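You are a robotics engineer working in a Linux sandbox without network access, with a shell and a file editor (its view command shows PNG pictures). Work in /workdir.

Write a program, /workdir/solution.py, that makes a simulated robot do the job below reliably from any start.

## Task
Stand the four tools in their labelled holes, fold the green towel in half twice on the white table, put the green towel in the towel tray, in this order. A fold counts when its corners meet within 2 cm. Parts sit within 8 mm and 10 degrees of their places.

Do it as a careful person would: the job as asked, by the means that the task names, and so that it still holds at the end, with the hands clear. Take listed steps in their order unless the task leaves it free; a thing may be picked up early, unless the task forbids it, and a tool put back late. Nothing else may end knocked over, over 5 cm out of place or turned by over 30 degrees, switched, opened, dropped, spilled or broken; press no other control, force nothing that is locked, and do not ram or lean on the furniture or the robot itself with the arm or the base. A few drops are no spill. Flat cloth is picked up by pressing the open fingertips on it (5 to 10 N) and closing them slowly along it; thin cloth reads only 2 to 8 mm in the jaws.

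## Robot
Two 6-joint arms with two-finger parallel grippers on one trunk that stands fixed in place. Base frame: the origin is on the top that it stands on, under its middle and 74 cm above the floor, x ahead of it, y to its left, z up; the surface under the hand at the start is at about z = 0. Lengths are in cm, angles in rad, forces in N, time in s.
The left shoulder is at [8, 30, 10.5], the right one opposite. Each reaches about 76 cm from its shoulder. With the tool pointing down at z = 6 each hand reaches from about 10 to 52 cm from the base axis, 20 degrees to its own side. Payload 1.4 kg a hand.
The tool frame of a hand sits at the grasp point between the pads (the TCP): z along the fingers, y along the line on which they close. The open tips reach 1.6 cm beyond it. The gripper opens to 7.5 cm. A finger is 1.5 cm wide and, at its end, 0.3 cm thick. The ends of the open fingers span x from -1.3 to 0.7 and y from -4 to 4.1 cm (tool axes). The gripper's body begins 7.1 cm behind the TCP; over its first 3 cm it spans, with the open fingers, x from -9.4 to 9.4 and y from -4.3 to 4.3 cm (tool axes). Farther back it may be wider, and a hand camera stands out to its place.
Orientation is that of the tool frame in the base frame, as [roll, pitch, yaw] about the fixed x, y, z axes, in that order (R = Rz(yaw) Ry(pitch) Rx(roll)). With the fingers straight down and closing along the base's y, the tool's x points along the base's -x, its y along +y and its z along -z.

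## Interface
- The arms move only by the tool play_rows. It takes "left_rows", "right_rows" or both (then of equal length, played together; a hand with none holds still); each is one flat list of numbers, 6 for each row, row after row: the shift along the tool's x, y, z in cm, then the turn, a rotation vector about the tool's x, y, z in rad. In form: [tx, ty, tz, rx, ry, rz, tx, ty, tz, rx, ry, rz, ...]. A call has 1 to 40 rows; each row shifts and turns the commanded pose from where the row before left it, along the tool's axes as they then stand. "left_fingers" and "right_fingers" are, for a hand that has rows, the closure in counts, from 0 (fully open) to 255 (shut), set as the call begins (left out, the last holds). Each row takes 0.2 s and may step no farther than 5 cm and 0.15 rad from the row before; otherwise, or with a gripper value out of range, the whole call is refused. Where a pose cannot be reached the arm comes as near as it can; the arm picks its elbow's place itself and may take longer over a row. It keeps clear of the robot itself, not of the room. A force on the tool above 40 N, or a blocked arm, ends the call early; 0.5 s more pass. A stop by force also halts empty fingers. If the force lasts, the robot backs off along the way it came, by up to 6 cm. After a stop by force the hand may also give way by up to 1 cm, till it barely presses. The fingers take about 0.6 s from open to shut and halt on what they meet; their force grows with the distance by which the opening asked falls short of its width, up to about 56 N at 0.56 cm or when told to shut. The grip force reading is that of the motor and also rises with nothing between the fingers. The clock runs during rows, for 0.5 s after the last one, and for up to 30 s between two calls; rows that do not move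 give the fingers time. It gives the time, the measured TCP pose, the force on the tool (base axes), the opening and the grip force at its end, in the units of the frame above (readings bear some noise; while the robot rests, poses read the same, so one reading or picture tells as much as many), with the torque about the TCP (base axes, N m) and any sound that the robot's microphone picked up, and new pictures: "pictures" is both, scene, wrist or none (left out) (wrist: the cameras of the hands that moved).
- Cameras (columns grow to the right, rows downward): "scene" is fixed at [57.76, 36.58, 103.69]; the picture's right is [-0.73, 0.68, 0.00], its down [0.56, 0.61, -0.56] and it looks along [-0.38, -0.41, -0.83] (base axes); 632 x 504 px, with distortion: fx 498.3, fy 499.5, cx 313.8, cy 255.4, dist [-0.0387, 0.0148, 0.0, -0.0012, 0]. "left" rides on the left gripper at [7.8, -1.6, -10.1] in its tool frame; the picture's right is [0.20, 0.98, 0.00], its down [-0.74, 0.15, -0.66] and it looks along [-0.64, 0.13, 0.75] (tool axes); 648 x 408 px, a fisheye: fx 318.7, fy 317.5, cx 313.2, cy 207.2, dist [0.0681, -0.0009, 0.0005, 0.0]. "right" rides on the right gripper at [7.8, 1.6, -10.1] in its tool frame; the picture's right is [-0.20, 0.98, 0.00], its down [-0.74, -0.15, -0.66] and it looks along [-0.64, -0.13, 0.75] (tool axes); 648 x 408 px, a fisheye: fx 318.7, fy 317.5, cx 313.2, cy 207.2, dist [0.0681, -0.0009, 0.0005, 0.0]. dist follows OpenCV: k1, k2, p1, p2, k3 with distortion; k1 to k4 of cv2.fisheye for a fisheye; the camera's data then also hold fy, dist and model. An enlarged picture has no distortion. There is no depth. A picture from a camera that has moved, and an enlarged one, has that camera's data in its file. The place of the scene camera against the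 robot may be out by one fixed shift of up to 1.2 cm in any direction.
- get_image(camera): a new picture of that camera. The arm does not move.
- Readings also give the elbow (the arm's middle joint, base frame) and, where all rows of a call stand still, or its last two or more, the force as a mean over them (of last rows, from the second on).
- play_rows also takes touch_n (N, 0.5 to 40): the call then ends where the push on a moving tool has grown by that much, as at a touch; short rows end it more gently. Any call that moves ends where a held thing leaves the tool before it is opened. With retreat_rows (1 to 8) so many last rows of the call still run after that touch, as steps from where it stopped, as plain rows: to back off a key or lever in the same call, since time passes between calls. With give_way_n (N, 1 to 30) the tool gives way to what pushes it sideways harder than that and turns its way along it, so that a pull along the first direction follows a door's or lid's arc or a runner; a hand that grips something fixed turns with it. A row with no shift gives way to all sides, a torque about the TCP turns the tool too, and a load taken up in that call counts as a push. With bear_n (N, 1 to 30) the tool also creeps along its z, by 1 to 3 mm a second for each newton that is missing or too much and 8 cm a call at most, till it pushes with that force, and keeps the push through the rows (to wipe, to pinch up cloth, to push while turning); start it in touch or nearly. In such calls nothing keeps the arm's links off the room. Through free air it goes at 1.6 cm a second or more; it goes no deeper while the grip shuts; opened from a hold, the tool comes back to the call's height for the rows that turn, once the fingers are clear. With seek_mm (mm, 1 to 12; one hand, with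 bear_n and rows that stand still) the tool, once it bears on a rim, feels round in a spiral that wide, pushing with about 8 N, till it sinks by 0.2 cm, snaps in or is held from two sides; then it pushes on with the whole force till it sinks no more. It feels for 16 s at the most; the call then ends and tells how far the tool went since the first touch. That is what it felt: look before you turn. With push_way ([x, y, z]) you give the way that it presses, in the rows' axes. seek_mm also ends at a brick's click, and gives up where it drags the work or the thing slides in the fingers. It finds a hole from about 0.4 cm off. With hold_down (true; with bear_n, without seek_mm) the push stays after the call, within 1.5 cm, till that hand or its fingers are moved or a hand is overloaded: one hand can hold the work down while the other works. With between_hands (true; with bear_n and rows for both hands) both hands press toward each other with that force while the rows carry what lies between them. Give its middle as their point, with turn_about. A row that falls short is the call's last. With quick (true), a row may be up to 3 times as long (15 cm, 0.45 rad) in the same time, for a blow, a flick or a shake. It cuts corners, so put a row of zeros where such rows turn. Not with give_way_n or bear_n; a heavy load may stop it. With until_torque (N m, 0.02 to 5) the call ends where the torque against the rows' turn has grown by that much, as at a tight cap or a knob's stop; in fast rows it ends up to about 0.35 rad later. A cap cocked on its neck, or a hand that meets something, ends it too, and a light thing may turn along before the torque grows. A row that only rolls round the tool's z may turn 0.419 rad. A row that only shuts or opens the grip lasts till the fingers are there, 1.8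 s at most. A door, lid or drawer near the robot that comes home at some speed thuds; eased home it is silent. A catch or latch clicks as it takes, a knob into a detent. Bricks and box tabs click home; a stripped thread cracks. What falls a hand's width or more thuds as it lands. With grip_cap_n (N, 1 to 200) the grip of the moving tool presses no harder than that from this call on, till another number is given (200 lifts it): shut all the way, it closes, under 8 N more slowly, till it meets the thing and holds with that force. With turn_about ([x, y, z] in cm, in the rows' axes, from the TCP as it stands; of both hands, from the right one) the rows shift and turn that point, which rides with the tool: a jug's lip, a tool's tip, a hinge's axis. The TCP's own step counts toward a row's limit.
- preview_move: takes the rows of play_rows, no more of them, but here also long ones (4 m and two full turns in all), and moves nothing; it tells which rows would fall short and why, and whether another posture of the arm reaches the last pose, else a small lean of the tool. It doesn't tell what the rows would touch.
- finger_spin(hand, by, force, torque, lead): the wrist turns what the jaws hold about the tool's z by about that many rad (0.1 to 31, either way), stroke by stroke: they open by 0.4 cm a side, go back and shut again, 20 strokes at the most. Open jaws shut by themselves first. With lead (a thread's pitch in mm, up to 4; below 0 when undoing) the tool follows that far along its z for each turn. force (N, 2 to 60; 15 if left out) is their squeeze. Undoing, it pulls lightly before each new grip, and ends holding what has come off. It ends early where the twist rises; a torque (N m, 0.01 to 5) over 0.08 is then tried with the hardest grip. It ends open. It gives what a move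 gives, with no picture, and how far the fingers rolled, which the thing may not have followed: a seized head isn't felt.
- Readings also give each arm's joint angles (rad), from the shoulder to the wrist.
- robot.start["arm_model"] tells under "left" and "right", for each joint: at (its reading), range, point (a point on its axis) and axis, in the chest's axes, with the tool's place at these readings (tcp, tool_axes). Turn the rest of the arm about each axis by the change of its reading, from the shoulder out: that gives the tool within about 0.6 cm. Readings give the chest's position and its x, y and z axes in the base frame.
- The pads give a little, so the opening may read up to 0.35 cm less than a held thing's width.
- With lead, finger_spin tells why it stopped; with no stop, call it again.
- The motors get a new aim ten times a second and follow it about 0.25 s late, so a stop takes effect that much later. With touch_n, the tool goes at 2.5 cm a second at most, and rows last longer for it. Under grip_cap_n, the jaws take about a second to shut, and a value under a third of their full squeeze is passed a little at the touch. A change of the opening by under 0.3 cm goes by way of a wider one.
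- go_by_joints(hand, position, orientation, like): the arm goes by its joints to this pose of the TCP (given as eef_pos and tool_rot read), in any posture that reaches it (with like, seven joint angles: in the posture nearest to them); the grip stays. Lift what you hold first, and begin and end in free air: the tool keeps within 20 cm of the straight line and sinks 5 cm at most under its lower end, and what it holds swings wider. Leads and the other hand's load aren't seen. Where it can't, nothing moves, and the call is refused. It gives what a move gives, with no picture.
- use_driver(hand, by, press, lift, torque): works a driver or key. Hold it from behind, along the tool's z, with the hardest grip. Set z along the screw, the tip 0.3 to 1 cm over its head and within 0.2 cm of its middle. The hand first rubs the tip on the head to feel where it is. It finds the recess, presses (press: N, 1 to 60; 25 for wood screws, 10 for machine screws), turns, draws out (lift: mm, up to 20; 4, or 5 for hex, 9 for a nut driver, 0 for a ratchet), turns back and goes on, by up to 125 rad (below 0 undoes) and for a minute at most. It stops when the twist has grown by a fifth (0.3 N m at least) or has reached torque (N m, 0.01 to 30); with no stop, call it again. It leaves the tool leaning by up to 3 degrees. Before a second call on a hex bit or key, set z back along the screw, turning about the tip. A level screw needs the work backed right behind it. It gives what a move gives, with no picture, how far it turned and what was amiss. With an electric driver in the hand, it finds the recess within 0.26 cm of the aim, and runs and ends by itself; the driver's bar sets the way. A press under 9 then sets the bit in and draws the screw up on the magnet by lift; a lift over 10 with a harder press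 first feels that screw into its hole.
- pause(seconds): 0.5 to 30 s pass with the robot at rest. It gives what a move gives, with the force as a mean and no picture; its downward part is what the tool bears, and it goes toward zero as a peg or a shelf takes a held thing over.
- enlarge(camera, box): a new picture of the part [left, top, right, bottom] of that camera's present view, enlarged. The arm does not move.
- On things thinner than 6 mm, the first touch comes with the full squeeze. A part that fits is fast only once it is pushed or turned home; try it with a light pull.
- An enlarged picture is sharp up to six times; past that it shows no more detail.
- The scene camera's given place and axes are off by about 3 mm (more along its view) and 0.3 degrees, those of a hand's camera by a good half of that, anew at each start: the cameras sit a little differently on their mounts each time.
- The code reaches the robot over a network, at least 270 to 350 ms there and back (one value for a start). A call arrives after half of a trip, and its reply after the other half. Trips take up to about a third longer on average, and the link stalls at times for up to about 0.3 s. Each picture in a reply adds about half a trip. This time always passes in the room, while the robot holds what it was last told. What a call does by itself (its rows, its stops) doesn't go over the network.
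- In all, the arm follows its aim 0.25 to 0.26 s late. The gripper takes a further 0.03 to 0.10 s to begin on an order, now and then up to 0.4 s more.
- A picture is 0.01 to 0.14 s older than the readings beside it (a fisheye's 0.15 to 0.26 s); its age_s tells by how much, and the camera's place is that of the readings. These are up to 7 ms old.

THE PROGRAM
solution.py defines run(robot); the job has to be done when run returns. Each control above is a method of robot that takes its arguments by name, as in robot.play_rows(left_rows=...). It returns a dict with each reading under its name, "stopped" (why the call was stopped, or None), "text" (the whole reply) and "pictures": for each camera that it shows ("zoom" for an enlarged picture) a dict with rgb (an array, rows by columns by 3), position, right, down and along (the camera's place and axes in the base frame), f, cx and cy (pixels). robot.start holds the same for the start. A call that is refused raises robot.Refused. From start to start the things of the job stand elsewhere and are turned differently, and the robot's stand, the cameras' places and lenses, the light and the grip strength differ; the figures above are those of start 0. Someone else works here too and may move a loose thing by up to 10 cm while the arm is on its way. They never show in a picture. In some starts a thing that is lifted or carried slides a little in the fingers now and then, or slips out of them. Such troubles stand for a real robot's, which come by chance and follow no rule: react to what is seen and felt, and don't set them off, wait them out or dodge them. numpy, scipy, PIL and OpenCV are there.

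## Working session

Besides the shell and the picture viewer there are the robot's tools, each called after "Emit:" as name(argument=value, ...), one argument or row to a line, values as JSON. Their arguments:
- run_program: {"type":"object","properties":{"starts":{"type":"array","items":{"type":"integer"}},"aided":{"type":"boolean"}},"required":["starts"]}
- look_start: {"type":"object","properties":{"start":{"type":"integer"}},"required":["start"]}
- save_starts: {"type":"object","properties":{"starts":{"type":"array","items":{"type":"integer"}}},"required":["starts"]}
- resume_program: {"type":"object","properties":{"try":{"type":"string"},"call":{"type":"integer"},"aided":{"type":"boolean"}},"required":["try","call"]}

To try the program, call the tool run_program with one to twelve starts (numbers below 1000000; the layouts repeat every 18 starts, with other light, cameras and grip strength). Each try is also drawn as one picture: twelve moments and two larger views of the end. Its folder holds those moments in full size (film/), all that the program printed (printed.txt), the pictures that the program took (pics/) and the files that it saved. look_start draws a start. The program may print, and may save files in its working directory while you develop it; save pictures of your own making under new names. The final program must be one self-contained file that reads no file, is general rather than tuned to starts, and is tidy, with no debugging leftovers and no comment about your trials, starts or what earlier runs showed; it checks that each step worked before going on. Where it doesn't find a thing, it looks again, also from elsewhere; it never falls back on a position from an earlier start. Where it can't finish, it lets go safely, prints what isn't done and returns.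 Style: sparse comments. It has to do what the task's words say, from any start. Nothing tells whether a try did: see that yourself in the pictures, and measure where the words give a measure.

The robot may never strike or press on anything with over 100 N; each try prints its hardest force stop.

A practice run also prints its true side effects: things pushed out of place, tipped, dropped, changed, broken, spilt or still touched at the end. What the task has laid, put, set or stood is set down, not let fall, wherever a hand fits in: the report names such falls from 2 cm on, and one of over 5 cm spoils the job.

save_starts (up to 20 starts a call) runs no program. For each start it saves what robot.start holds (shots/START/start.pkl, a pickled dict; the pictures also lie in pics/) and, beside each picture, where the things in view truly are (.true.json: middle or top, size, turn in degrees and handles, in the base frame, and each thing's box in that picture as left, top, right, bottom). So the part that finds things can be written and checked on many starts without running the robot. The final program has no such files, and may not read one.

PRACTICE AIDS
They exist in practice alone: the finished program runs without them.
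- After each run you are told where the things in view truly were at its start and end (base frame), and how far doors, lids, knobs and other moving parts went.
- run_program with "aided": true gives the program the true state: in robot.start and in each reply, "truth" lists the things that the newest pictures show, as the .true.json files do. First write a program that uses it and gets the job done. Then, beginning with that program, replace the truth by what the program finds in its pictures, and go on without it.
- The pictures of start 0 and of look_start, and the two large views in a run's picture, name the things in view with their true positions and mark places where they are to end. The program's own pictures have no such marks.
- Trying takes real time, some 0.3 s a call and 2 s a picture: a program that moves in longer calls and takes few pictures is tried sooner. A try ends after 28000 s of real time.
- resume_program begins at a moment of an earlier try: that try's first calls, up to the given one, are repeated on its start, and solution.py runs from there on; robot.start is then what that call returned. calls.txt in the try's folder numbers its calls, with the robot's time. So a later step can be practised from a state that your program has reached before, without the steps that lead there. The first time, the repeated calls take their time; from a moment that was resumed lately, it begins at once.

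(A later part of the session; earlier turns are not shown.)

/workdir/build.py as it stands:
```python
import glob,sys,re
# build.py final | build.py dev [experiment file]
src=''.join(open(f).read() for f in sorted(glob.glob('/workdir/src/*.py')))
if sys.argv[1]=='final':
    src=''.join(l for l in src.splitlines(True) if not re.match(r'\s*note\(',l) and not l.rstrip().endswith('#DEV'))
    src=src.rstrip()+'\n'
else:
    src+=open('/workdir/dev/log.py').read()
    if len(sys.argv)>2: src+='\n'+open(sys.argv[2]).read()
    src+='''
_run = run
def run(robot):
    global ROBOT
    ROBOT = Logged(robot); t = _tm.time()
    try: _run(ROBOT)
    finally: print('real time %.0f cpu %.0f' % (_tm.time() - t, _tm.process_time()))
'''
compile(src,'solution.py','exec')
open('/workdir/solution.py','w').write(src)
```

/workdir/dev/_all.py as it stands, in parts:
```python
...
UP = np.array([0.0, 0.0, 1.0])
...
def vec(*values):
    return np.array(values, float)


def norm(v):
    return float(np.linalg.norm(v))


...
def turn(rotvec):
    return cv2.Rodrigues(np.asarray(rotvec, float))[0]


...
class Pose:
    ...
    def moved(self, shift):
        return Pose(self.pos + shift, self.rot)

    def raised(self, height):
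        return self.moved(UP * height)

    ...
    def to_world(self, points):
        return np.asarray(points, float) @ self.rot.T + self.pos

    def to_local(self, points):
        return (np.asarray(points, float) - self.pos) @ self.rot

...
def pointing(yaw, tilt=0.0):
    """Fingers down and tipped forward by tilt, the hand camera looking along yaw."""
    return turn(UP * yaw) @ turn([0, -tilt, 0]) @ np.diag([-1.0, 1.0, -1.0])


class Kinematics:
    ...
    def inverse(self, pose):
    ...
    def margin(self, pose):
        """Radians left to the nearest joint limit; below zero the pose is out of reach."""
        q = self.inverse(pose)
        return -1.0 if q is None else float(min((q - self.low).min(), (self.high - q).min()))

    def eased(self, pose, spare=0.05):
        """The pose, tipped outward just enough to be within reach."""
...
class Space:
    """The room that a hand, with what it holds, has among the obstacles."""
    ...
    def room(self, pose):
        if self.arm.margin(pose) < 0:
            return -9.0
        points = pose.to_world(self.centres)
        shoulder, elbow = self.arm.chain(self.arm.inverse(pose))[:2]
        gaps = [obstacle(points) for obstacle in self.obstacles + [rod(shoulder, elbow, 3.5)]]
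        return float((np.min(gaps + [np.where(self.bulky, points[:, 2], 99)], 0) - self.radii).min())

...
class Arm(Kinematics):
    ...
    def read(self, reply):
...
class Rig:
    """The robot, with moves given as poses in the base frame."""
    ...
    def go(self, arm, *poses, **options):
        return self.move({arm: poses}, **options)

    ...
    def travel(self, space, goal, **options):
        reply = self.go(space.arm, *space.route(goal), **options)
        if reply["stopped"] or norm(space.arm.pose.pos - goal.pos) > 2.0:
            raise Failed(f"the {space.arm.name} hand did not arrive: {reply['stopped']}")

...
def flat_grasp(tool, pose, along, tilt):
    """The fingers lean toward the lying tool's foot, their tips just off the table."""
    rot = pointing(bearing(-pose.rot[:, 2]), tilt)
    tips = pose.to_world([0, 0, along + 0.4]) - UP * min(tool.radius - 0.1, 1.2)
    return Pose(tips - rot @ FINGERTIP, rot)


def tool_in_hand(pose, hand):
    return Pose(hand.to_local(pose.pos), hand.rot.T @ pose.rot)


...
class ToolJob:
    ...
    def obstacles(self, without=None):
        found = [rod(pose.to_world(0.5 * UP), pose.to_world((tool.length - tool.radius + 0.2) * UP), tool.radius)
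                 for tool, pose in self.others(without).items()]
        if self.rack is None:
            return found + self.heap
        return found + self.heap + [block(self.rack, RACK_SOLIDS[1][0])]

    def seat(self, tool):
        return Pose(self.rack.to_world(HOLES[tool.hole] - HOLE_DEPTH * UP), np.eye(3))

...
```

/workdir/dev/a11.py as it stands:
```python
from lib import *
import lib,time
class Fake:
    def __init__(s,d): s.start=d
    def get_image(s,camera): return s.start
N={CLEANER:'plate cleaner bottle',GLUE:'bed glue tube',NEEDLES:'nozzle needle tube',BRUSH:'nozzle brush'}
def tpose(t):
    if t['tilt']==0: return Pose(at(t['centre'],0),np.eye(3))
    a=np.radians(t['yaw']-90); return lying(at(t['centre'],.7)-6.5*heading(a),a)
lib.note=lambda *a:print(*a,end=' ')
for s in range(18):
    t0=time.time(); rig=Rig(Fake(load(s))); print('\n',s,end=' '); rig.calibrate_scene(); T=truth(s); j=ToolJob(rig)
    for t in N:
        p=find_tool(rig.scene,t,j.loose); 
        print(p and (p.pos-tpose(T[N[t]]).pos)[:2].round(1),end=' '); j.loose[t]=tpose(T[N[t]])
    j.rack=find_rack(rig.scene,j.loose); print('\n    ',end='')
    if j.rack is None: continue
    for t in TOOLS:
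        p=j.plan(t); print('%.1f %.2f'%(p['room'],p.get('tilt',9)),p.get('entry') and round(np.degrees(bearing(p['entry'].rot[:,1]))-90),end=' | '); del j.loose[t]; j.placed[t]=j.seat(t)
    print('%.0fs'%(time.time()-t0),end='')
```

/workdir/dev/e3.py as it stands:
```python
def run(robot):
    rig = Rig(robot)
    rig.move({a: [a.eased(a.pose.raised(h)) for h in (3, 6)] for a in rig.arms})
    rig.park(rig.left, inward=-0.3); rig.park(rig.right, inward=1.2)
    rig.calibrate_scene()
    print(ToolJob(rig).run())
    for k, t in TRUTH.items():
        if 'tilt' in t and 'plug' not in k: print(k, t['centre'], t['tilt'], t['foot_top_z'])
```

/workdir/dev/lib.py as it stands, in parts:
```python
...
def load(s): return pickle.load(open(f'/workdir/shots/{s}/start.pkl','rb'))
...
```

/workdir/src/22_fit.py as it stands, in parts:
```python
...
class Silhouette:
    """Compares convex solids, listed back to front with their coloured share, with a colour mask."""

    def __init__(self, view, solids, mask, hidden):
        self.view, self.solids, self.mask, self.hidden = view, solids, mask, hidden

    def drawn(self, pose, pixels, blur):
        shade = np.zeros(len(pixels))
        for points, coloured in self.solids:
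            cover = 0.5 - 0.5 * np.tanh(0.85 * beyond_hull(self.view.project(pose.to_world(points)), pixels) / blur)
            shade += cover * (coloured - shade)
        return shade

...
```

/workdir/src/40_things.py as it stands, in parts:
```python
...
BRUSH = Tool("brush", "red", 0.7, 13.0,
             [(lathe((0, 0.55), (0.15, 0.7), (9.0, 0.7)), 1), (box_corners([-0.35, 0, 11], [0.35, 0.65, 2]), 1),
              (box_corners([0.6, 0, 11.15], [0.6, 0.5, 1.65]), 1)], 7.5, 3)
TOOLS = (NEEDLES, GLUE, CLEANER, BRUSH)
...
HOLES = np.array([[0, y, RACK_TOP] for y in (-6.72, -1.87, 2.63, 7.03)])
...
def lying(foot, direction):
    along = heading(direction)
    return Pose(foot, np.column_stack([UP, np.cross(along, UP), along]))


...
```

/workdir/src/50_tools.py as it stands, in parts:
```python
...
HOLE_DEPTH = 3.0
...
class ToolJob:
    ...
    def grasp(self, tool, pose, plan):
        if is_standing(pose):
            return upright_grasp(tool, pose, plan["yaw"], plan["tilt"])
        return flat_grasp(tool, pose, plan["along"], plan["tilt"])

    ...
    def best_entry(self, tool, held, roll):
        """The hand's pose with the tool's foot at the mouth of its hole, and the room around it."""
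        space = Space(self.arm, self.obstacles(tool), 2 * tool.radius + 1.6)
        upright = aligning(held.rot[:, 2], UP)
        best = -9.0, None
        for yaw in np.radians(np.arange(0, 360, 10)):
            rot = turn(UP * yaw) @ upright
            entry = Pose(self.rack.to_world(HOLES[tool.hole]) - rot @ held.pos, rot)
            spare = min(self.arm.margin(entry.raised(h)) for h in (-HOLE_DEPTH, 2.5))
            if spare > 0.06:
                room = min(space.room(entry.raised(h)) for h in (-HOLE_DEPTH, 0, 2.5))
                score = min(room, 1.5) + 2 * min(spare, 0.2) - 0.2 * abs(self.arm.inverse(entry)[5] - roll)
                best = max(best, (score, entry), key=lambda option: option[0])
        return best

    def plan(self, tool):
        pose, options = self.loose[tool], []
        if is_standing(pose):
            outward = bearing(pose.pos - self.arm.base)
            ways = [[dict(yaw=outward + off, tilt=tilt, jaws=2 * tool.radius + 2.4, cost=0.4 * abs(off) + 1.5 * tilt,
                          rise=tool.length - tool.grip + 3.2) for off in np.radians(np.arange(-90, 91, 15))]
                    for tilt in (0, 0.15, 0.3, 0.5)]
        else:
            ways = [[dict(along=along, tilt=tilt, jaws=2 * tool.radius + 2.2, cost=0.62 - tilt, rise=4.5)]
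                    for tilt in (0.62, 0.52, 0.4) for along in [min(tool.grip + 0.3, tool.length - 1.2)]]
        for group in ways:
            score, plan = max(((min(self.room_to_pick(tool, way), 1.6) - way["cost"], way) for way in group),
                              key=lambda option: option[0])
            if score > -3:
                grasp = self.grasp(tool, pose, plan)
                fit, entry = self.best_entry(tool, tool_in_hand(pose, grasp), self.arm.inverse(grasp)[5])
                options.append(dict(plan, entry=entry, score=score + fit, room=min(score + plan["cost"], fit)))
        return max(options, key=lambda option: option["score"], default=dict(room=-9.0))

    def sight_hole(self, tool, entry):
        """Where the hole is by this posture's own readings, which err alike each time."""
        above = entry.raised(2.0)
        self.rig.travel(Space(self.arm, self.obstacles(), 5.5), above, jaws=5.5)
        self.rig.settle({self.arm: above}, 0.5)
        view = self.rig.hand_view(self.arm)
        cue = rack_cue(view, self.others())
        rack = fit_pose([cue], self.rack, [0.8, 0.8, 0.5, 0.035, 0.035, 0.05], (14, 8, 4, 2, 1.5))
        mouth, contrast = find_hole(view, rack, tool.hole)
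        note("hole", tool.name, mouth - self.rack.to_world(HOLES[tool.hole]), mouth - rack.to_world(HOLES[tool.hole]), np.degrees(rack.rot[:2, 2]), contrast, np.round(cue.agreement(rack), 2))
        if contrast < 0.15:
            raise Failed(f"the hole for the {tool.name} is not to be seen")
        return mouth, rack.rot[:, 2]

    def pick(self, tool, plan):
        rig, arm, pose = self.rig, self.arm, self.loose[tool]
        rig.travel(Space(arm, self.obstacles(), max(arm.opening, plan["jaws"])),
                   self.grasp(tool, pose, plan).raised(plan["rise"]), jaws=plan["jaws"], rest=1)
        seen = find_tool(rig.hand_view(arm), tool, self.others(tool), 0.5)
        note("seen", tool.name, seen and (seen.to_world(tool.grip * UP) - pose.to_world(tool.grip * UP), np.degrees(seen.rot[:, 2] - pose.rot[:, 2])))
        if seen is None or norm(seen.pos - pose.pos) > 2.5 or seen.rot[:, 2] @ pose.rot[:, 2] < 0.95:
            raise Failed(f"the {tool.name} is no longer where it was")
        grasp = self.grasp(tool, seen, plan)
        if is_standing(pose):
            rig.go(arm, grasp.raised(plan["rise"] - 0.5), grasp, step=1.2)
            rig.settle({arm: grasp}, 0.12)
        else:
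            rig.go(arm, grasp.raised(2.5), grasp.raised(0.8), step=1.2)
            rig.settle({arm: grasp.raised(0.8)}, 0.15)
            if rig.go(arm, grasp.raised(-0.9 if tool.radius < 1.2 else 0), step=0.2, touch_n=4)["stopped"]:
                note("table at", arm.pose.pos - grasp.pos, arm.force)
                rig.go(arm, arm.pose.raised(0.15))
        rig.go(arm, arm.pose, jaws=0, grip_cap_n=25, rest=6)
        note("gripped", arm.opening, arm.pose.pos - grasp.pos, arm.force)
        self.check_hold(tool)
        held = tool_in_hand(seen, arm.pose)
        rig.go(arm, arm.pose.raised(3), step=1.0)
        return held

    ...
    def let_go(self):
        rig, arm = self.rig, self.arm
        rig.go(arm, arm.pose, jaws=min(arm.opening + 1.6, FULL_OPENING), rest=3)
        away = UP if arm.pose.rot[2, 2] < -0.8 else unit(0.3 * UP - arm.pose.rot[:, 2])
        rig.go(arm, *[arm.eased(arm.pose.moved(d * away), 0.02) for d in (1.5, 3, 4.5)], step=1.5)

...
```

```bash
cd /workdir && sed -i 's/\[0.6, 0.5, 1.65\]), 1)\], 7.5, 3)/[0.6, 0.5, 1.65]), 0)], 7.5, 3)/' src/40_things.py && cat > dev/a12.py <<'E'
from lib import *
class Fake:
    def __init__(s,d): s.start=d
rig=Rig(Fake(load(4))); j=ToolJob(rig); j.rack=Pose([15.35,-46.5,0],np.eye(3)); j.placed={t:j.seat(t) for t in TOOLS[:3]}
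arm=j.arm; pose=lying(vec(40,-45,.7),np.pi)
for tilt,along in ((.62,7.8),(.62,5.5),(.75,5.5),(0.3,5.5),(0,5.5),(-.3,5.5)):
    held=tool_in_hand(pose,flat_grasp(BRUSH,pose,along,tilt)); sp=Space(arm,j.obstacles(),3); print(tilt,along)
    for yaw in np.radians(np.arange(-180,180,15)):
        rot=turn(UP*yaw)@pointing(0,tilt-np.pi/2); e=Pose(j.rack.to_world(HOLES[3])-rot@held.pos,rot)
        m=[arm.margin(e.raised(h)) for h in (-3,0,1.5)]
        if max(m)>-.05: print('  %.0f'%np.degrees(yaw),np.round(m,2),arm.inverse(e),np.round([sp.room(e.raised(h)) for h in (-3,0,1.5)],1))
E
cd dev; python3 a12.py
```

```text
0.62 7.8
  -180 [ 0.16 -0.01 -0.09] [-2.26 -0.26  1.01  1.55 -0.68  0.61] [ 0.3 -9.  -9. ]
  -165 [ 0.15 -0.   -0.07] [-2.05 -0.1   0.9   1.54 -0.64  0.57] [ 1.4 -9.  -9. ]
  -150 [ 0.12 -0.03 -0.09] [-1.87  0.03  0.77  1.56 -0.59  0.5 ] [ 0.8 -9.  -9. ]
  -135 [ 0.06 -0.07 -0.13] [-1.7   0.15  0.65  1.6  -0.52  0.42] [-0.1 -9.  -9. ]
  -120 [ 0.   -0.12 -0.18] [-1.54  0.25  0.54  1.65 -0.44  0.35] [-0.6 -9.  -9. ]
  30 [ 0.01 -0.12 -0.18] [-0.04  0.24  0.55  1.65  0.45 -0.35] [ 2.1 -9.  -9. ]
  45 [ 0.06 -0.07 -0.13] [ 0.12  0.14  0.66  1.6   0.52 -0.43] [ 2.3 -9.  -9. ]
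  60 [ 0.12 -0.02 -0.09] [ 0.29  0.03  0.78  1.56  0.59 -0.5 ] [ 2.7 -9.  -9. ]
  75 [ 0.15 -0.   -0.07] [ 0.47 -0.11  0.9   1.54  0.65 -0.57] [ 2.2 -9.  -9. ]
  90 [ 0.15 -0.01 -0.09] [ 0.69 -0.27  1.02  1.55  0.68 -0.62] [ 0.2 -9.  -9. ]
  105 [ 0.09 -0.09 -0.17] [ 0.96 -0.44  1.12  1.63  0.67 -0.6 ] [-2.2 -9.  -9. ]
  165 [ 0.05 -0.09 -0.17] [-2.53 -0.43  1.11  1.62 -0.67  0.6 ] [-2.1 -9.  -9. ]
0.62 5.5
  -180 [0.3  0.12 0.03] [-2.26 -0.19  1.07  1.42 -0.68  0.61] [0.7 0.2 0.1]
  -165 [0.28 0.12 0.04] [-2.05 -0.04  0.95  1.42 -0.64  0.57] [1.2 1.6 2.4]
  -150 [0.23 0.08 0.01] [-1.87  0.09  0.82  1.45 -0.59  0.5 ] [0.5 1.  1.9]
  -135 [ 0.16  0.03 -0.03] [-1.7   0.21  0.7   1.5  -0.52  0.42] [-0.1  0.1 -9. ]
  -120 [ 0.09 -0.03 -0.09] [-1.54  0.3   0.58  1.56 -0.44  0.35] [-0.9 -9.  -9. ]
  -105 [ 0.03 -0.08 -0.14] [-1.38  0.38  0.48  1.62 -0.36  0.27] [-1.4 -9.  -9. ]
  -90 [-0.02 -0.13 -0.18] [-1.23  0.44  0.4   1.66 -0.27  0.2 ] [-9. -9. -9.]
  0 [-0.02 -0.12 -0.18] [-0.34  0.43  0.4   1.66  0.28 -0.2 ] [-9. -9. -9.]
  15 [ 0.04 -0.08 -0.13] [-0.19  0.37  0.48  1.61  0.36 -0.28] [ 1.4 -9.  -9. ]
  30 [ 0.1  -0.02 -0.08] [-0.04  0.3   0.59  1.56  0.45 -0.35] [ 1.4 -9.  -9. ]
  45 [ 0.16  0.03 -0.03] [ 0.12  0.2   0.7   1.5   0.52 -0.43] [ 1.4  2.7 -9. ]
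  60 [0.23 0.08 0.01] [ 0.29  0.09  0.83  1.45  0.59 -0.5 ] [1.4 3.  3.8]
  75 [0.28 0.12 0.04] [ 0.47 -0.05  0.95  1.42  0.65 -0.57] [1.4 2.3 2.4]
  90 [0.3  0.11 0.03] [ 0.69 -0.2   1.08  1.42  0.68 -0.62] [0.6 0.2 0. ]
  105 [ 0.22  0.05 -0.05] [ 0.96 -0.37  1.19  1.49  0.67 -0.6 ] [-2.2 -2.2 -9. ]
  120 [ 0.12 -0.1  -0.2 ] [ 1.43 -0.51  1.28  1.64  0.53 -0.43] [-4.8 -9.  -9. ]
  135 [ 0.03 -0.21 -0.32] [ 2.38 -0.55  1.33  1.75 -0.02  0.01] [-6.6 -9.  -9. ]
  165 [ 0.05  0.05 -0.04] [-2.53 -0.36  1.18  1.48 -0.67  0.6 ] [-2.1 -2.1 -9. ]
0.75 5.5
  -180 [0.26 0.09 0.01] [-2.19 -0.36  1.04  1.44 -0.64  0.76] [0.5 0.1 0.2]
  -165 [0.27 0.11 0.04] [-2.   -0.19  0.93  1.42 -0.6   0.69] [1.3 1.7 2.6]
  -150 [0.24 0.09 0.02] [-1.83 -0.04  0.82  1.44 -0.55  0.6 ] [0.5 1.2 2.2]
  -135 [ 0.19  0.05 -0.01] [-1.67  0.08  0.7   1.48 -0.48  0.51] [ 0.   0.5 -9. ]
  -120 [ 0.13  0.01 -0.05] [-1.52  0.18  0.59  1.53 -0.41  0.42] [-0.6 -0.  -9. ]
  -105 [ 0.08 -0.04 -0.1 ] [-1.37  0.26  0.5   1.57 -0.33  0.33] [-1.6 -9.  -9. ]
  -90 [ 0.03 -0.08 -0.14] [-1.22  0.33  0.42  1.62 -0.25  0.24] [-2.8 -9.  -9. ]
  -75 [-0.   -0.11 -0.17] [-1.08  0.37  0.36  1.65 -0.17  0.16] [-9. -9. -9.]
  -60 [-0.02 -0.13 -0.19] [-0.93  0.4   0.32  1.67 -0.08  0.08] [-9. -9. -9.]
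  -45 [-0.03 -0.14 -0.19] [-0.79  0.41  0.31  1.67  0.   -0.  ] [-9. -9. -9.]
  -30 [-0.02 -0.13 -0.19] [-0.64  0.4   0.32  1.67  0.09 -0.08] [-9. -9. -9.]
  -15 [ 0.   -0.11 -0.17] [-0.5   0.37  0.36  1.65  0.17 -0.16] [ 1.3 -9.  -9. ]
  0 [ 0.04 -0.08 -0.14] [-0.36  0.32  0.42  1.61  0.26 -0.25] [ 1.5 -9.  -9. ]
  15 [ 0.08 -0.04 -0.1 ] [-0.21  0.26  0.5   1.57  0.34 -0.33] [ 1.6 -9.  -9. ]
  30 [ 0.14  0.01 -0.05] [-0.06  0.18  0.6   1.53  0.41 -0.42] [ 1.7  2.4 -9. ]
  45 [ 0.19  0.06 -0.01] [ 0.09  0.07  0.71  1.48  0.49 -0.51] [ 1.8  2.7 -9. ]
  60 [0.24 0.09 0.02] [ 0.25 -0.05  0.82  1.44  0.55 -0.61] [1.8 3.  4. ]
  75 [0.27 0.11 0.04] [ 0.43 -0.19  0.94  1.42  0.6  -0.69] [1.8 2.4 2.7]
  90 [0.26 0.09 0.01] [ 0.62 -0.36  1.05  1.45  0.64 -0.76] [ 0.4 -0.1  0.1]
  105 [ 0.18  0.   -0.08] [ 0.87 -0.55  1.14  1.53  0.64 -0.78] [-2.2 -2.2 -9. ]
  120 [-0.   -0.18 -0.26] [ 1.3  -0.71  1.21  1.72  0.55 -0.61] [-9. -9. -9.]
  165 [ 0.14  0.01 -0.07] [-2.44 -0.54  1.13  1.53 -0.65  0.78] [-2. -2. -9.]
0.3 5.5
  -180 [0.26 0.2  0.11] [-2.33  0.28  1.1   1.34 -0.77  0.3 ] [-1.3  0.7  0.6]
  -165 [0.27 0.13 0.05] [-2.1   0.36  0.96  1.41 -0.74  0.28] [-1.3  1.4  1.7]
  -150 [ 0.17  0.05 -0.02] [-1.91  0.45  0.82  1.49 -0.67  0.25] [-1.3  0.7 -9. ]
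  -135 [ 0.07 -0.04 -0.09] [-1.73  0.53  0.68  1.57 -0.59  0.21] [-1.3 -9.  -9. ]
  -120 [-0.01 -0.11 -0.16] [-1.56  0.59  0.56  1.65 -0.51  0.17] [-9. -9. -9.]
  30 [-0.01 -0.11 -0.16] [-0.01  0.59  0.56  1.64  0.51 -0.17] [-9. -9. -9.]
  45 [ 0.08 -0.03 -0.09] [ 0.15  0.52  0.69  1.57  0.6  -0.21] [-1.3 -9.  -9. ]
  60 [ 0.17  0.05 -0.02] [ 0.33  0.44  0.82  1.49  0.68 -0.25] [-1.3  1.  -9. ]
  75 [0.27 0.13 0.05] [ 0.53  0.36  0.96  1.41  0.74 -0.29] [-1.3  0.6  0.7]
  90 [0.37 0.2  0.11] [ 0.76  0.27  1.11  1.34  0.77 -0.3 ] [-1.3  0.4  0.4]
  105 [0.23 0.24 0.13] [ 1.06  0.19  1.25  1.29  0.73 -0.28] [-2.1 -2.1 -2.1]
  120 [0.11 0.12 0.12] [ 1.54  0.15  1.36  1.28  0.53 -0.18] [-4.5 -4.5 -4.6]
  135 [0.07 0.07 0.08] [ 2.37  0.15  1.42  1.28 -0.02  0.01] [-6.6 -6.6 -6.9]
  165 [-0.04 -0.04 -0.04] [-2.62  0.2   1.24  1.29 -0.74  0.28] [-9. -9. -9.]
0 5.5
  -180 [0.29 0.22 0.15] [-2.29  0.76  1.06  1.32 -0.85  0.  ] [-3.8 -0.8  0.3]
  -165 [0.19 0.09 0.03] [-2.07  0.77  0.92  1.45 -0.81  0.  ] [-3.8 -0.8  0.7]
  -150 [ 0.07 -0.02 -0.07] [-1.88  0.8   0.78  1.56 -0.73  0.  ] [-3.8 -9.  -9. ]
  -135 [-0.04 -0.12 -0.16] [-1.71  0.83  0.65  1.65 -0.64  0.  ] [-9. -9. -9.]
  45 [-0.03 -0.11 -0.16] [ 0.14  0.83  0.66  1.65  0.65 -0.  ] [-9. -9. -9.]
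  60 [ 0.07 -0.02 -0.07] [ 0.31  0.8   0.79  1.55  0.74 -0.  ] [-3.8 -9.  -9. ]
  75 [0.19 0.09 0.04] [ 0.5   0.77  0.93  1.44  0.81 -0.  ] [-3.8 -2.  -2.1]
  90 [0.34 0.22 0.16] [ 0.72  0.76  1.07  1.31  0.85 -0.  ] [-3.8 -1.9 -1.9]
  105 [0.34 0.29 0.26] [ 1.01  0.78  1.2   1.16  0.83 -0.  ] [-3.8 -1.4 -1.4]
  120 [0.24 0.17 0.15] [ 1.48  0.84  1.31  0.99  0.62 -0.  ] [-4.3 -4.3 -4.3]
  135 [0.19 0.12 0.09] [ 2.38  0.89  1.36  0.89 -0.02  0.  ] [-6.8 -6.8 -6.8]
  165 [0.01 0.01 0.01] [-2.57  0.78  1.19  1.17 -0.83  0.  ] [-3.8 -1.3 -1.3]
-0.3 5.5
```

```bash
cd /workdir && cat > dev/ed.py <<'E'
def sub(f,*pairs):
    p='/workdir/src/'+f; s=open(p).read()
    for a,b in zip(pairs[::2],pairs[1::2]):
        assert s.count(a)==1,(s.count(a),a)
        s=s.replace(a,b)
    open(p,'w').write(s)
def setdef(f,name,new):
    """replace a function or method by name"""
    import re
    p='/workdir/src/'+f; L=open(p).read().split('\n')
    idx=[i for i,l in enumerate(L) if re.match(r'\s*(def|class) '+name+r'\b',l)]; assert len(idx)==1,(name,idx)
    i=idx[0]; ind=len(L[i])-len(L[i].lstrip()); j=i+1
    while j<len(L) and (not L[j].strip() or len(L[j])-len(L[j].lstrip())>ind): j+=1
    while not L[j-1].strip(): j-=1
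    if not new.strip():
        while not L[i-1].strip() and i>0: i-=1
    L[i:j]=new.strip('\n').split('\n') if new.strip() else []
    open(p,'w').write('\n'.join(L))
E
cd dev; python3 - <<'E'
from ed import *
sub('22_fit.py','''        for points, coloured in self.solids:
''','''        eye = pose.to_local(self.view.pos)
        for points, coloured in sorted(self.solids, key=lambda solid: -norm(solid[0].mean(0) - eye)):
''','convex solids, listed back to front with their coloured share, with','convex solids, each coloured (1) or not (0), with')
sub('50_tools.py','''            spare = min(self.arm.margin(entry.raised(h)) for h in (-HOLE_DEPTH, 2.5))
            if spare > 0.06:
                room = min(space.room(entry.raised(h)) for h in (-HOLE_DEPTH, 0, 2.5))
                score = min(room, 1.5) + 2 * min(spare, 0.2)''','''            spare = min(self.arm.margin(entry.raised(h)) for h in (-HOLE_DEPTH, 1))
            if spare > 0.03:
                room = min(space.room(entry.raised(h)) for h in (0.3 - HOLE_DEPTH, -1, 1))
                score = min(room, 1.5) + 3 * min(spare, 0.12)''',
'for tilt in (0.62, 0.52, 0.4) for along in [min(tool.grip + 0.3, tool.length - 1.2)]]','for tilt in (0.68, 0.6, 0.52) for along in (4.8, 5.5)]',
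'cost=0.62 - tilt','cost=0.7 - tilt',
'self.grasp(tool, pose, plan).raised(plan["rise"]), jaws=plan["jaws"], rest=1)','lookout, jaws=plan["jaws"], rest=1)',
'''        rig.travel(Space(arm, self.obstacles(), max(arm.opening, plan["jaws"])),
                   ''','''        lookout = arm.eased(self.grasp(tool, pose, dict(plan, tilt=min(plan["tilt"], 0.25))).raised(plan["rise"]), 0.02)
        rig.travel(Space(arm, self.obstacles(), max(arm.opening, plan["jaws"])), ''',
'above = entry.raised(2.0)','above = self.arm.eased(entry.raised(1.5), 0.02)',
'''        rig.go(arm, *[arm.eased(arm.pose.moved(d * away), 0.02) for d in (1.5, 3, 4.5)], step=1.5)''','''        rig.go(arm, *[arm.eased(arm.pose.moved(d * away), 0.02) for d in (1.2, 2.4, 3.6)], step=1.5)''')
E
OMP_NUM_THREADS=1 python3 a11.py | cut -c1-150 | sed 's/scene shift.*True\]//; s/rack .*//' | paste - - | head -20; cd ..; python3 build.py dev dev/e3.py
```

```text
	 0  None [-0.  0.] [0.  0.1] None 
    1.6 0.15 -70 | 1.6 0.15 -60 | 1.6 0.15 -80 | 1.6 0.68 80 | 2s	 1  [-0.  0.] [-0.1 -0. ] [ 0.  -0.1] [ 0.1 -0. ] 
    1.6 0.15 -70 | 1.6 0.15 -60 | 1.6 0.15 -80 | 1.4 0.60 80 | 2s	 2  [-0.2  0.1] [-0.   0.1] [-0.1  0.1] None 
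    1.6 0.15 -70 | 1.6 0.15 -60 | 1.6 0.15 -70 | 0.9 0.52 80 | 2s	 3  None [-0.3 -0.1] [-0.1 -0.3] [-0.1 -0.1] 
    1.3 0.15 -70 | 1.6 0.15 -80 | 1.6 0.15 -80 | -2.2 0.68 80 | 1s	 4  [ 0.1 -0.1] [-0.  0.] [0. 0.] [0.  0.2] 
    1.6 0.15 -70 | 1.6 0.15 -60 | 1.6 0.15 -80 | 1.6 0.60 70 | 2s	 5  None None [ 0.2 -0. ] [ 0.3 -0.1] 
    1.6 0.15 -70 | 1.6 0.15 -50 | 1.6 0.15 -80 | 1.6 0.68 80 | 1s	 6  [0.1 0. ] [0.1 0. ] [0.1 0. ] [0.3 0.1] 
    1.6 0.15 -70 | 1.6 0.15 -60 | 1.6 0.15 -80 | 1.6 0.68 70 | 2s	 7  None [-0.  0.] [-0.1  0. ] [-0.2 -0.1] 
    1.6 0.15 -70 | 1.6 0.15 -60 | 1.6 0.15 -80 | 1.6 0.68 70 | 1s	 8  None [-0.2 -0.1] [-0.2 -0.1] [-8.8 -1.9] 
    	 9  [-0.1 -0.1] None None None 
    	 10  [-0.1  0.1] [-0.1  0.3] [-0.1  0. ] None 
    1.5 0.15 -100 | 1.6 0.15 -60 | 1.6 0.15 -80 | -0.8 0.52 80 | 2s	 11  None [ 0.3 -0.1] [ 0.2 -0.1] [ 0.2 -0.1] 
    1.6 0.15 -70 | 1.6 0.15 -60 | 1.6 0.15 -80 | 1.6 0.68 80 | 2s	 12  [-0.1  0. ] [0.1 0.2] [0. 0.] [-0.1  0.1] 
    1.6 0.15 -70 | 1.6 0.15 -60 | 1.6 0.15 -80 | 1.5 0.68 70 | 1s	 13  None None [-0.1  0.2] [0.  0.2] 
    1.6 0.15 -70 | 1.6 0.15 -60 | 1.6 0.15 -80 | 1.1 0.52 80 | 1s	 14  [-0.1  0.1] [0.  0.1] [-0.   0.1] [0.2 0.1] 
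    1.6 0.15 -70 | 1.6 0.15 -60 | 1.6 0.15 -80 | -0.5 0.52 80 | 2s	 15  [-0.1  0.1] [-0.   0.2] None [-0.5  0.5] 
    1.6 0.15 -70 | 1.6 0.15 -90 | 1.6 0.15 -80 | -1.5 0.68 80 | 2s	 16  [0.2 0.1] [0.2 0.2] [0.2 0.1] [0.2 0.2] 
    1.6 0.15 -70 | 1.6 0.15 -60 | 1.6 0.15 -80 | 1.6 0.68 80 | 2s	 17  [0.  0.1] [0.  0.1] [-0.   0.1] None 
    1.6 0.15 -70 | 1.6 0.15 -60 | 1.6 0.15 -80 | 1.5 0.68 80 | 2s	
```

Emit:
run_program(
  starts=[4,7,9],
  aided=true,
)

```text
start 4: the program crashed; ended at 376 s after 145 calls; force stops 0; side effects: tw brush is still touched; picture: runs/005_start4/film.png
truly, at the start (base frame, cm): plate cleaner bottle middle [26.1, -28.1, 5.8], turned 116.0 degrees; bed glue tube middle [33.8, -38.1, 4.6], turned 105.0 degrees; nozzle needle tube middle [26.3, -47.2, 3.7], turned 93.0 degrees; nozzle brush middle [32.8, -53.0, 1.0], turned -110.0 degrees; green towel middle [26.6, -9.2, 1.6], its own corners [[21.3, -13.7, 0.1], [30.3, -19.5, 1.0], [28.5, 3.7, 0.1], [23.9, 1.1, 0.1]], 24% lying open; white table top [15.5, -14.0, 0.0], turned -90.0 degrees; tray top [30.0, 16.4, 0.4], turned 87.0 degrees; red motor plug middle [35.3, 43.8, 0.6], turned -180.0 degrees; towel tray middle [30.0, 16.4, 1.3], turned 87.0 degrees; blue motor plug middle [40.0, 48.8, 0.6], turned -180.0 degrees; green motor plug middle [25.9, 44.8, 0.6], turned -180.0 degrees; yellow motor plug middle [30.6, 49.8, 0.6], turned -180.0 degrees
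truly, at the end (base frame, cm): plate cleaner bottle middle [15.5, -53.2, 6.2], turned 31.0 degrees; bed glue tube middle [15.5, -48.5, 5.0], turned 62.0 degrees; nozzle needle tube middle [15.6, -43.8, 4.1], turned 63.0 degrees; nozzle brush middle [32.3, -53.1, 3.6], turned -110.0 degrees; green towel middle [26.6, -9.2, 1.6], its own corners [[21.3, -13.7, 0.1], [30.3, -19.5, 1.0], [28.5, 3.7, 0.1], [23.9, 1.1, 0.1]], 24% lying open; white table top [15.5, -14.0, 0.0], turned -90.0 degrees; tray top [30.0, 16.4, 0.4], turned 87.0 degrees; green motor plug middle [25.9, 44.8, 0.6], turned -180.0 degrees; red motor plug middle [35.3, 43.8, 0.6], turned -180.0 degrees; yellow motor plug middle [30.6, 49.8, 0.6], turned -180.0 degrees; towel tray middle [30.0, 16.4, 1.3], turned 87.0 degrees; blue motor plug middle [40.0, 48.8, 0.6], turned -180.0 degrees; wiring chart middle [-3.4, 66.0, 13.3], turned 90.0 degrees
0.] [0. 0.]
[121 325s] in hole? brush [-0.12 -0.12 -2.86] [0. 0.]
[122 325s] in hole? needle tube [0. 0. 0.] [0. 0.]
[123 325s] in hole? needle tube [0. 0. 0.] [0. 0.]
[123 325s] route 0 0 3.611
[125 332s] in hole? needle tube [0. 0. 0.] [0. 0.]
[125 332s] route 0 0 6.83
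[127 336s] in hole? needle tube [0. 0. 0.] [0. 0.]
[127 336s] route 0 0 6.835
[129 340s] in hole? needle tube [0. 0. 0.] [0. 0.]
[129 340s] route 0 0 8.418
[131 344s] in hole? needle tube [0. 0. 0.] [0. 0.]
[131 344s] route 0 0 8.447
[133 349s] in hole? needle tube [0. 0. 0.] [0. 0.]
[133 349s] survey {'brush': (array([ 32.79, -52.93,   0.7 ]), 251)} ['plate cleaner', 'bed glue']
[133 349s] plan brush {'along': 5.5, 'tilt': 0.6, 'jaws': 3.6, 'cost': 0.1, 'rise': 4.5, 'score': 3.17, 'room': 1.6} [ 0.55 -0.07  1.    1.41  0.66 -0.57]
[133 349s] route 21 21 0.873
[135 356s] hole brush [-0.39  0.29  0.38] [0.3  0.08 0.  ] [ 0.19 -2.47] 0.672 [0.92 0.73]
[135 356s] route 21 21 1.226
[137 362s] seen brush (array([ 0.04, -1.22, -0.15]), array([-0.54, -1.82, -2.49]))
[142 369s] table at [-0.02  0.09  0.62] [-0.7 -0.1  1.2]
[144 374s] gripped 1.29 [-0.07  0.04  0.63] [ 0.64 -0.15  0.01]
real time 328 cpu 13
Traceback (most recent call last):
  File "solution.py", line 1049, in run
    try: _run(ROBOT)
         ~~~~^^^^^^^
  File "solution.py", line 1041, in run
    print(ToolJob(rig).run())
          ~~~~~~~~~~~~~~~~^^
  File "solution.py", line 1000, in run
    self.place_next()
    ~~~~~~~~~~~~~~~^^
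  File "solution.py", line 988, in place_next
    self.insert(tool, held, plan["entry"], mouth, normal)
    ~~~~~~~~~~~^^^^^^^^^^^^^^^^^^^^^^^^^^^^^^^^^^^^^^^^^^
  File "solution.py", line 909, in insert
    rig.travel(space, arm.eased(Pose(mouth + 2.2 * UP - entry.rot @ held.pos, entry.rot), 0.02), step=2.5, rest=1)
    ~~~~~~~~~~^^^^^^^^^^^^^^^^^^^^^^^^^^^^^^^^^^^^^^^^^^^^^^^^^^^^^^^^^^^^^^^^^^^^^^^^^^^^^^^^^^^^^^^^^^^^^^^^^^^^
  File "solution.py", line 525, in travel
    reply = self.go(space.arm, *space.route(goal), **options)
                                ~~~~~~~~~~~^^^^^^
  File "solution.py", line 448, in route
    fall = [arm.eased(goal.raised(h)) for h in range(down, 0, -3)] + [goal]
                      ^^^^^^^^^^^
AttributeError: 'NoneType' object has no attribute 'raised'

start 7: the program ran to its end; ended at 288 s after 99 calls; force stops 0; side effects: none; picture: runs/005_start7/film.png
truly, at the start (base frame, cm): plate cleaner bottle middle [37.5, -31.1, 5.8], turned 72.0 degrees; bed glue tube middle [24.8, -28.8, 4.6], turned 71.0 degrees; nozzle needle tube middle [24.6, -46.6, 3.7], turned 96.0 degrees; nozzle brush middle [40.6, -48.8, 1.0], turned -93.0 degrees; green towel middle [26.6, -9.2, 1.6], its own corners [[21.3, -13.7, 0.1], [30.3, -19.5, 1.0], [28.5, 3.7, 0.1], [23.9, 1.1, 0.1]], 24% lying open; white table top [15.5, -14.0, 0.0], turned -90.0 degrees; tray top [27.2, 21.5, 0.4], turned 97.0 degrees; towel tray middle [27.2, 21.5, 1.3], turned 97.0 degrees; red motor plug middle [35.3, 43.8, 0.6], turned -180.0 degrees; blue motor plug middle [40.0, 48.8, 0.6], turned -180.0 degrees; green motor plug middle [25.9, 44.8, 0.6], turned -180.0 degrees; yellow motor plug middle [30.6, 49.8, 0.6], turned -180.0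 degrees
truly, at the end (base frame, cm): plate cleaner bottle middle [15.5, -53.2, 6.2], turned -1.0 degrees; bed glue tube middle [22.7, -35.2, 1.3], turned -2.0 degrees; nozzle needle tube middle [15.4, -44.1, 4.5], turned -12.0 degrees; nozzle brush middle [40.6, -48.8, 1.0], turned -93.0 degrees; green towel middle [26.6, -9.2, 1.6], its own corners [[21.3, -13.7, 0.1], [30.3, -19.5, 1.0], [28.5, 3.7, 0.1], [23.9, 1.1, 0.1]], 24% lying open; white table top [15.5, -14.0, 0.0], turned -90.0 degrees; tray top [27.2, 21.5, 0.4], turned 97.0 degrees; green motor plug middle [25.9, 44.8, 0.6], turned -180.0 degrees; towel tray middle [27.2, 21.5, 1.3], turned 97.0 degrees; red motor plug middle [35.3, 43.8, 0.6], turned -180.0 degrees; yellow motor plug middle [30.6, 49.8, 0.6], turned -180.0 degrees; blue motor plug middle [40.0, 48.8, 0.6], turned -180.0 degrees; wiring chart middle [-3.4, 66.0, 13.3], turned 90.0 degrees
rive: None
[89 263s] route 21 21 1.09
[91 267s] in hole? plate cleaner [ 0.04  0.01 -0.36] [0.87 0.33]
[91 267s] in hole? bed glue [-0.6  -0.04 -3.54] [0. 0.]
[91 267s] in hole? needle tube [ 0.   -0.01 -1.19] [0. 0.]
[91 267s] in hole? brush [-0.16 -0.06 -3.03] [0. 0.]
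[91 267s] survey {'bed glue': (array([ 22.61, -35.28,   1.3 ]), 179), 'needle tube': (array([ 11.53, -44.48,   0.9 ]), -14), 'brush': (array([ 40.33, -48.75,   0.7 ]), 267)} ['plate cleaner']
[91 267s] plan brush {'along': 5.5, 'tilt': 0.68, 'jaws': 3.6, 'cost': 0.02, 'rise': 4.5, 'score': 3.16, 'room': 1.58} [ 0.53 -0.17  0.99  1.42  0.64 -0.64]
[91 267s] route 21 21 0.747
   ! 92 None ["right hand out of reach, approached as far as the arm can: row 8 (row 8: the arm would meet the robot's body; short by 1.4 cm and 0.07 rad)"]
Trying again: the right hand did not arrive: None
[93 273s] route 21 21 1.251
[95 277s] in hole? plate cleaner [ 0.04  0.01 -0.35] [0.87 0.33]
[95 277s] in hole? bed glue [-0.6  -0.04 -3.54] [0. 0.]
[95 277s] in hole? needle tube [ 0.   -0.01 -1.19] [0. 0.]
[95 277s] in hole? brush [-0.16 -0.06 -3.03] [0. 0.]
[95 277s] survey {'bed glue': (array([ 22.61, -35.28,   1.3 ]), 179), 'needle tube': (array([ 11.52, -44.5 ,   0.9 ]), -14), 'brush': (array([ 40.34, -48.75,   0.7 ]), 267)} ['plate cleaner']
[95 277s] plan brush {'along': 5.5, 'tilt': 0.68, 'jaws': 3.6, 'cost': 0.02, 'rise': 4.5, 'score': 3.16, 'room': 1.58} [ 0.53 -0.17  0.99  1.42  0.64 -0.64]
[95 277s] route 21 21 0.747
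   ! 96 None ["right hand out of reach, approached as far as the arm can: row 8 (row 8: the arm would meet the robot's body; short by 0.8 cm and 0.052 rad)"]
Trying again: the right hand did not arrive: None
[97 284s] route 21 21 1.281
[99 288s] in hole? plate cleaner [ 0.04  0.01 -0.36] [0.87 0.33]
[99 288s] in hole? bed glue [-0.6  -0.04 -3.54] [0. 0.]
[99 288s] in hole? needle tube [ 0.   -0.01 -1.19] [0. 0.]
[99 288s] in hole? brush [-0.16 -0.06 -3.03] [0. 0.]
[99 288s] survey {'bed glue': (array([ 22.61, -35.28,   1.3 ]), 179), 'needle tube': (array([ 11.52, -44.5 ,   0.9 ]), -14), 'brush': (array([ 40.34, -48.75,   0.7 ]), 267)} ['plate cleaner']
['needle tube', 'bed glue', 'brush']
plate cleaner bottle [15.5, -53.2, 6.2] 0 [0.4, 12.0]
bed glue tube [22.7, -35.2, 1.3] 90 [-0.5, 3.1]
nozzle needle tube [15.4, -44.1, 4.5] 90 [3.4, 5.6]
nozzle brush [40.6, -48.8, 1.0] 90 [0.0, 1.9]
towel tray [27.2, 21.5, 1.3] 0 [0.0, 2.5]
wiring chart [-3.4, 66.0, 13.3] 0 [0.0, 26.5]
real time 262 cpu 20

start 9: the program ran to its end; ended at 353 s after 110 calls; force stops 0; side effects: none; picture: runs/005_start9/film.png
truly, at the start (base frame, cm): plate cleaner bottle middle [34.2, -31.4, 5.8], turned 68.0 degrees; bed glue tube middle [41.4, -32.8, 4.6], turned 80.0 degrees; nozzle needle tube middle [33.7, -38.6, 3.7], turned 81.0 degrees; nozzle brush middle [38.2, -50.8, 1.0], turned -93.0 degrees; green towel middle [26.6, -9.2, 1.6], its own corners [[21.3, -13.7, 0.1], [30.3, -19.5, 1.0], [28.5, 3.7, 0.1], [23.9, 1.1, 0.1]], 24% lying open; white table top [15.5, -14.0, 0.0], turned -90.0 degrees; tray top [33.7, 18.7, 0.4], turned 80.0 degrees; towel tray middle [33.7, 18.7, 1.3], turned 80.0 degrees; red motor plug middle [35.3, 43.8, 0.6], turned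 -180.0 degrees; blue motor plug middle [40.0, 48.8, 0.6], turned -180.0 degrees; green motor plug middle [25.9, 44.8, 0.6], turned -180.0 degrees; yellow motor plug middle [30.6, 49.8, 0.6], turned -180.0 degrees
truly, at the end (base frame, cm): plate cleaner bottle middle [15.6, -53.3, 6.2], turned -19.0 degrees; bed glue tube middle [15.5, -48.3, 5.0], turned 9.0 degrees; nozzle needle tube middle [38.5, -46.3, 0.9], turned 166.0 degrees; nozzle brush middle [38.2, -50.8, 1.0], turned -93.0 degrees; green towel middle [26.6, -9.2, 1.6], its own corners [[21.3, -13.7, 0.1], [30.3, -19.5, 1.0], [28.5, 3.7, 0.1], [23.9, 1.1, 0.1]], 24% lying open; white table top [15.5, -14.0, 0.0], turned -90.0 degrees; tray top [33.7, 18.7, 0.4], turned 80.0 degrees; green motor plug middle [25.9, 44.8, 0.6], turned -180.0 degrees; red motor plug middle [35.3, 43.8, 0.6], turned -180.0 degrees; yellow motor plug middle [30.6, 49.8, 0.6], turned -180.0 degrees; towel tray middle [33.7, 18.7, 1.3], turned 80.0 degrees; blue motor plug middle [40.0, 48.8, 0.6], turned -180.0 degrees; wiring chart middle [-3.4, 66.0, 13.3], turned 90.0 degrees
d did not arrive: None
[97 290s] route 21 21 1.63
[100 303s] in hole? plate cleaner [ 0.05  0.06 -0.82] [0.81 0.3 ]
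[100 303s] in hole? bed glue [ 0.   -0.   -0.82] [0. 0.]
[100 303s] in hole? needle tube [ 0.  0. -0.] [0. 0.]
[100 303s] in hole? brush [0. 0. 0.] [0. 0.]
[100 303s] survey {'bed glue': (array([ 15.39, -55.23,   1.3 ]), 179), 'needle tube': (array([ 38.3 , -46.23,   0.9 ]), 166), 'brush': (array([ 38.08, -50.52,   0.7 ]), 267)} ['plate cleaner']
[100 303s] plan needle tube {'along': 5.5, 'tilt': 0.68, 'jaws': 4.0, 'cost': 0.02, 'rise': 4.5, 'score': 3.29, 'room': 1.6} [-2.31 -0.38  1.08  1.31 -0.8   0.99]
[100 303s] route 21 21 0.927
   ! 101 None ["right hand out of reach, approached as far as the arm can: row 34 (row 34: the arm would meet the robot's body; short by 0.7 cm and 0.087 rad)"]
Trying again: the right hand did not arrive: None
[102 315s] route 21 21 1.637
[105 328s] in hole? plate cleaner [ 0.05  0.06 -0.81] [0.8 0.3]
[105 328s] in hole? bed glue [ 0.   -0.   -0.82] [0. 0.]
[105 328s] in hole? needle tube [ 0.  0. -0.] [0. 0.]
[105 328s] in hole? brush [0. 0. 0.] [0. 0.]
[105 328s] survey {'bed glue': (array([ 15.39, -55.28,   1.3 ]), 179), 'needle tube': (array([ 38.3 , -46.23,   0.9 ]), 166), 'brush': (array([ 38.07, -50.52,   0.7 ]), 267)} ['plate cleaner']
[105 328s] plan needle tube {'along': 5.5, 'tilt': 0.68, 'jaws': 4.0, 'cost': 0.02, 'rise': 4.5, 'score': 3.29, 'room': 1.6} [-2.31 -0.38  1.08  1.31 -0.8   0.99]
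[105 328s] route 21 21 0.927
   ! 106 None ["right hand out of reach, approached as far as the arm can: row 34 (row 34: the arm would meet the robot's body; short by 0.7 cm and 0.087 rad)"]
Trying again: the right hand did not arrive: None
[107 339s] route 21 21 1.595
[110 352s] in hole? plate cleaner [ 0.05  0.06 -0.81] [0.8 0.3]
[110 352s] in hole? bed glue [ 0.   -0.   -0.82] [0. 0.]
[110 352s] in hole? needle tube [ 0.  0. -0.] [0. 0.]
[110 352s] in hole? brush [0. 0. 0.] [0. 0.]
[110 352s] survey {'bed glue': (array([ 15.39, -55.27,   1.3 ]), 179), 'needle tube': (array([ 38.3 , -46.24,   0.9 ]), 166), 'brush': (array([ 38.08, -50.52,   0.7 ]), 267)} ['plate cleaner']
['needle tube', 'bed glue', 'brush']
plate cleaner bottle [15.6, -53.3, 6.2] 0 [0.4, 12.0]
bed glue tube [15.5, -48.3, 5.0] 0 [0.4, 9.6]
nozzle needle tube [38.5, -46.3, 0.9] 90 [-0.4, 2.3]
nozzle brush [38.2, -50.8, 1.0] 90 [0.0, 1.9]
towel tray [33.7, 18.7, 1.3] 0 [0.0, 2.5]
wiring chart [-3.4, 66.0, 13.3] 0 [0.0, 26.5]
real time 297 cpu 21
```

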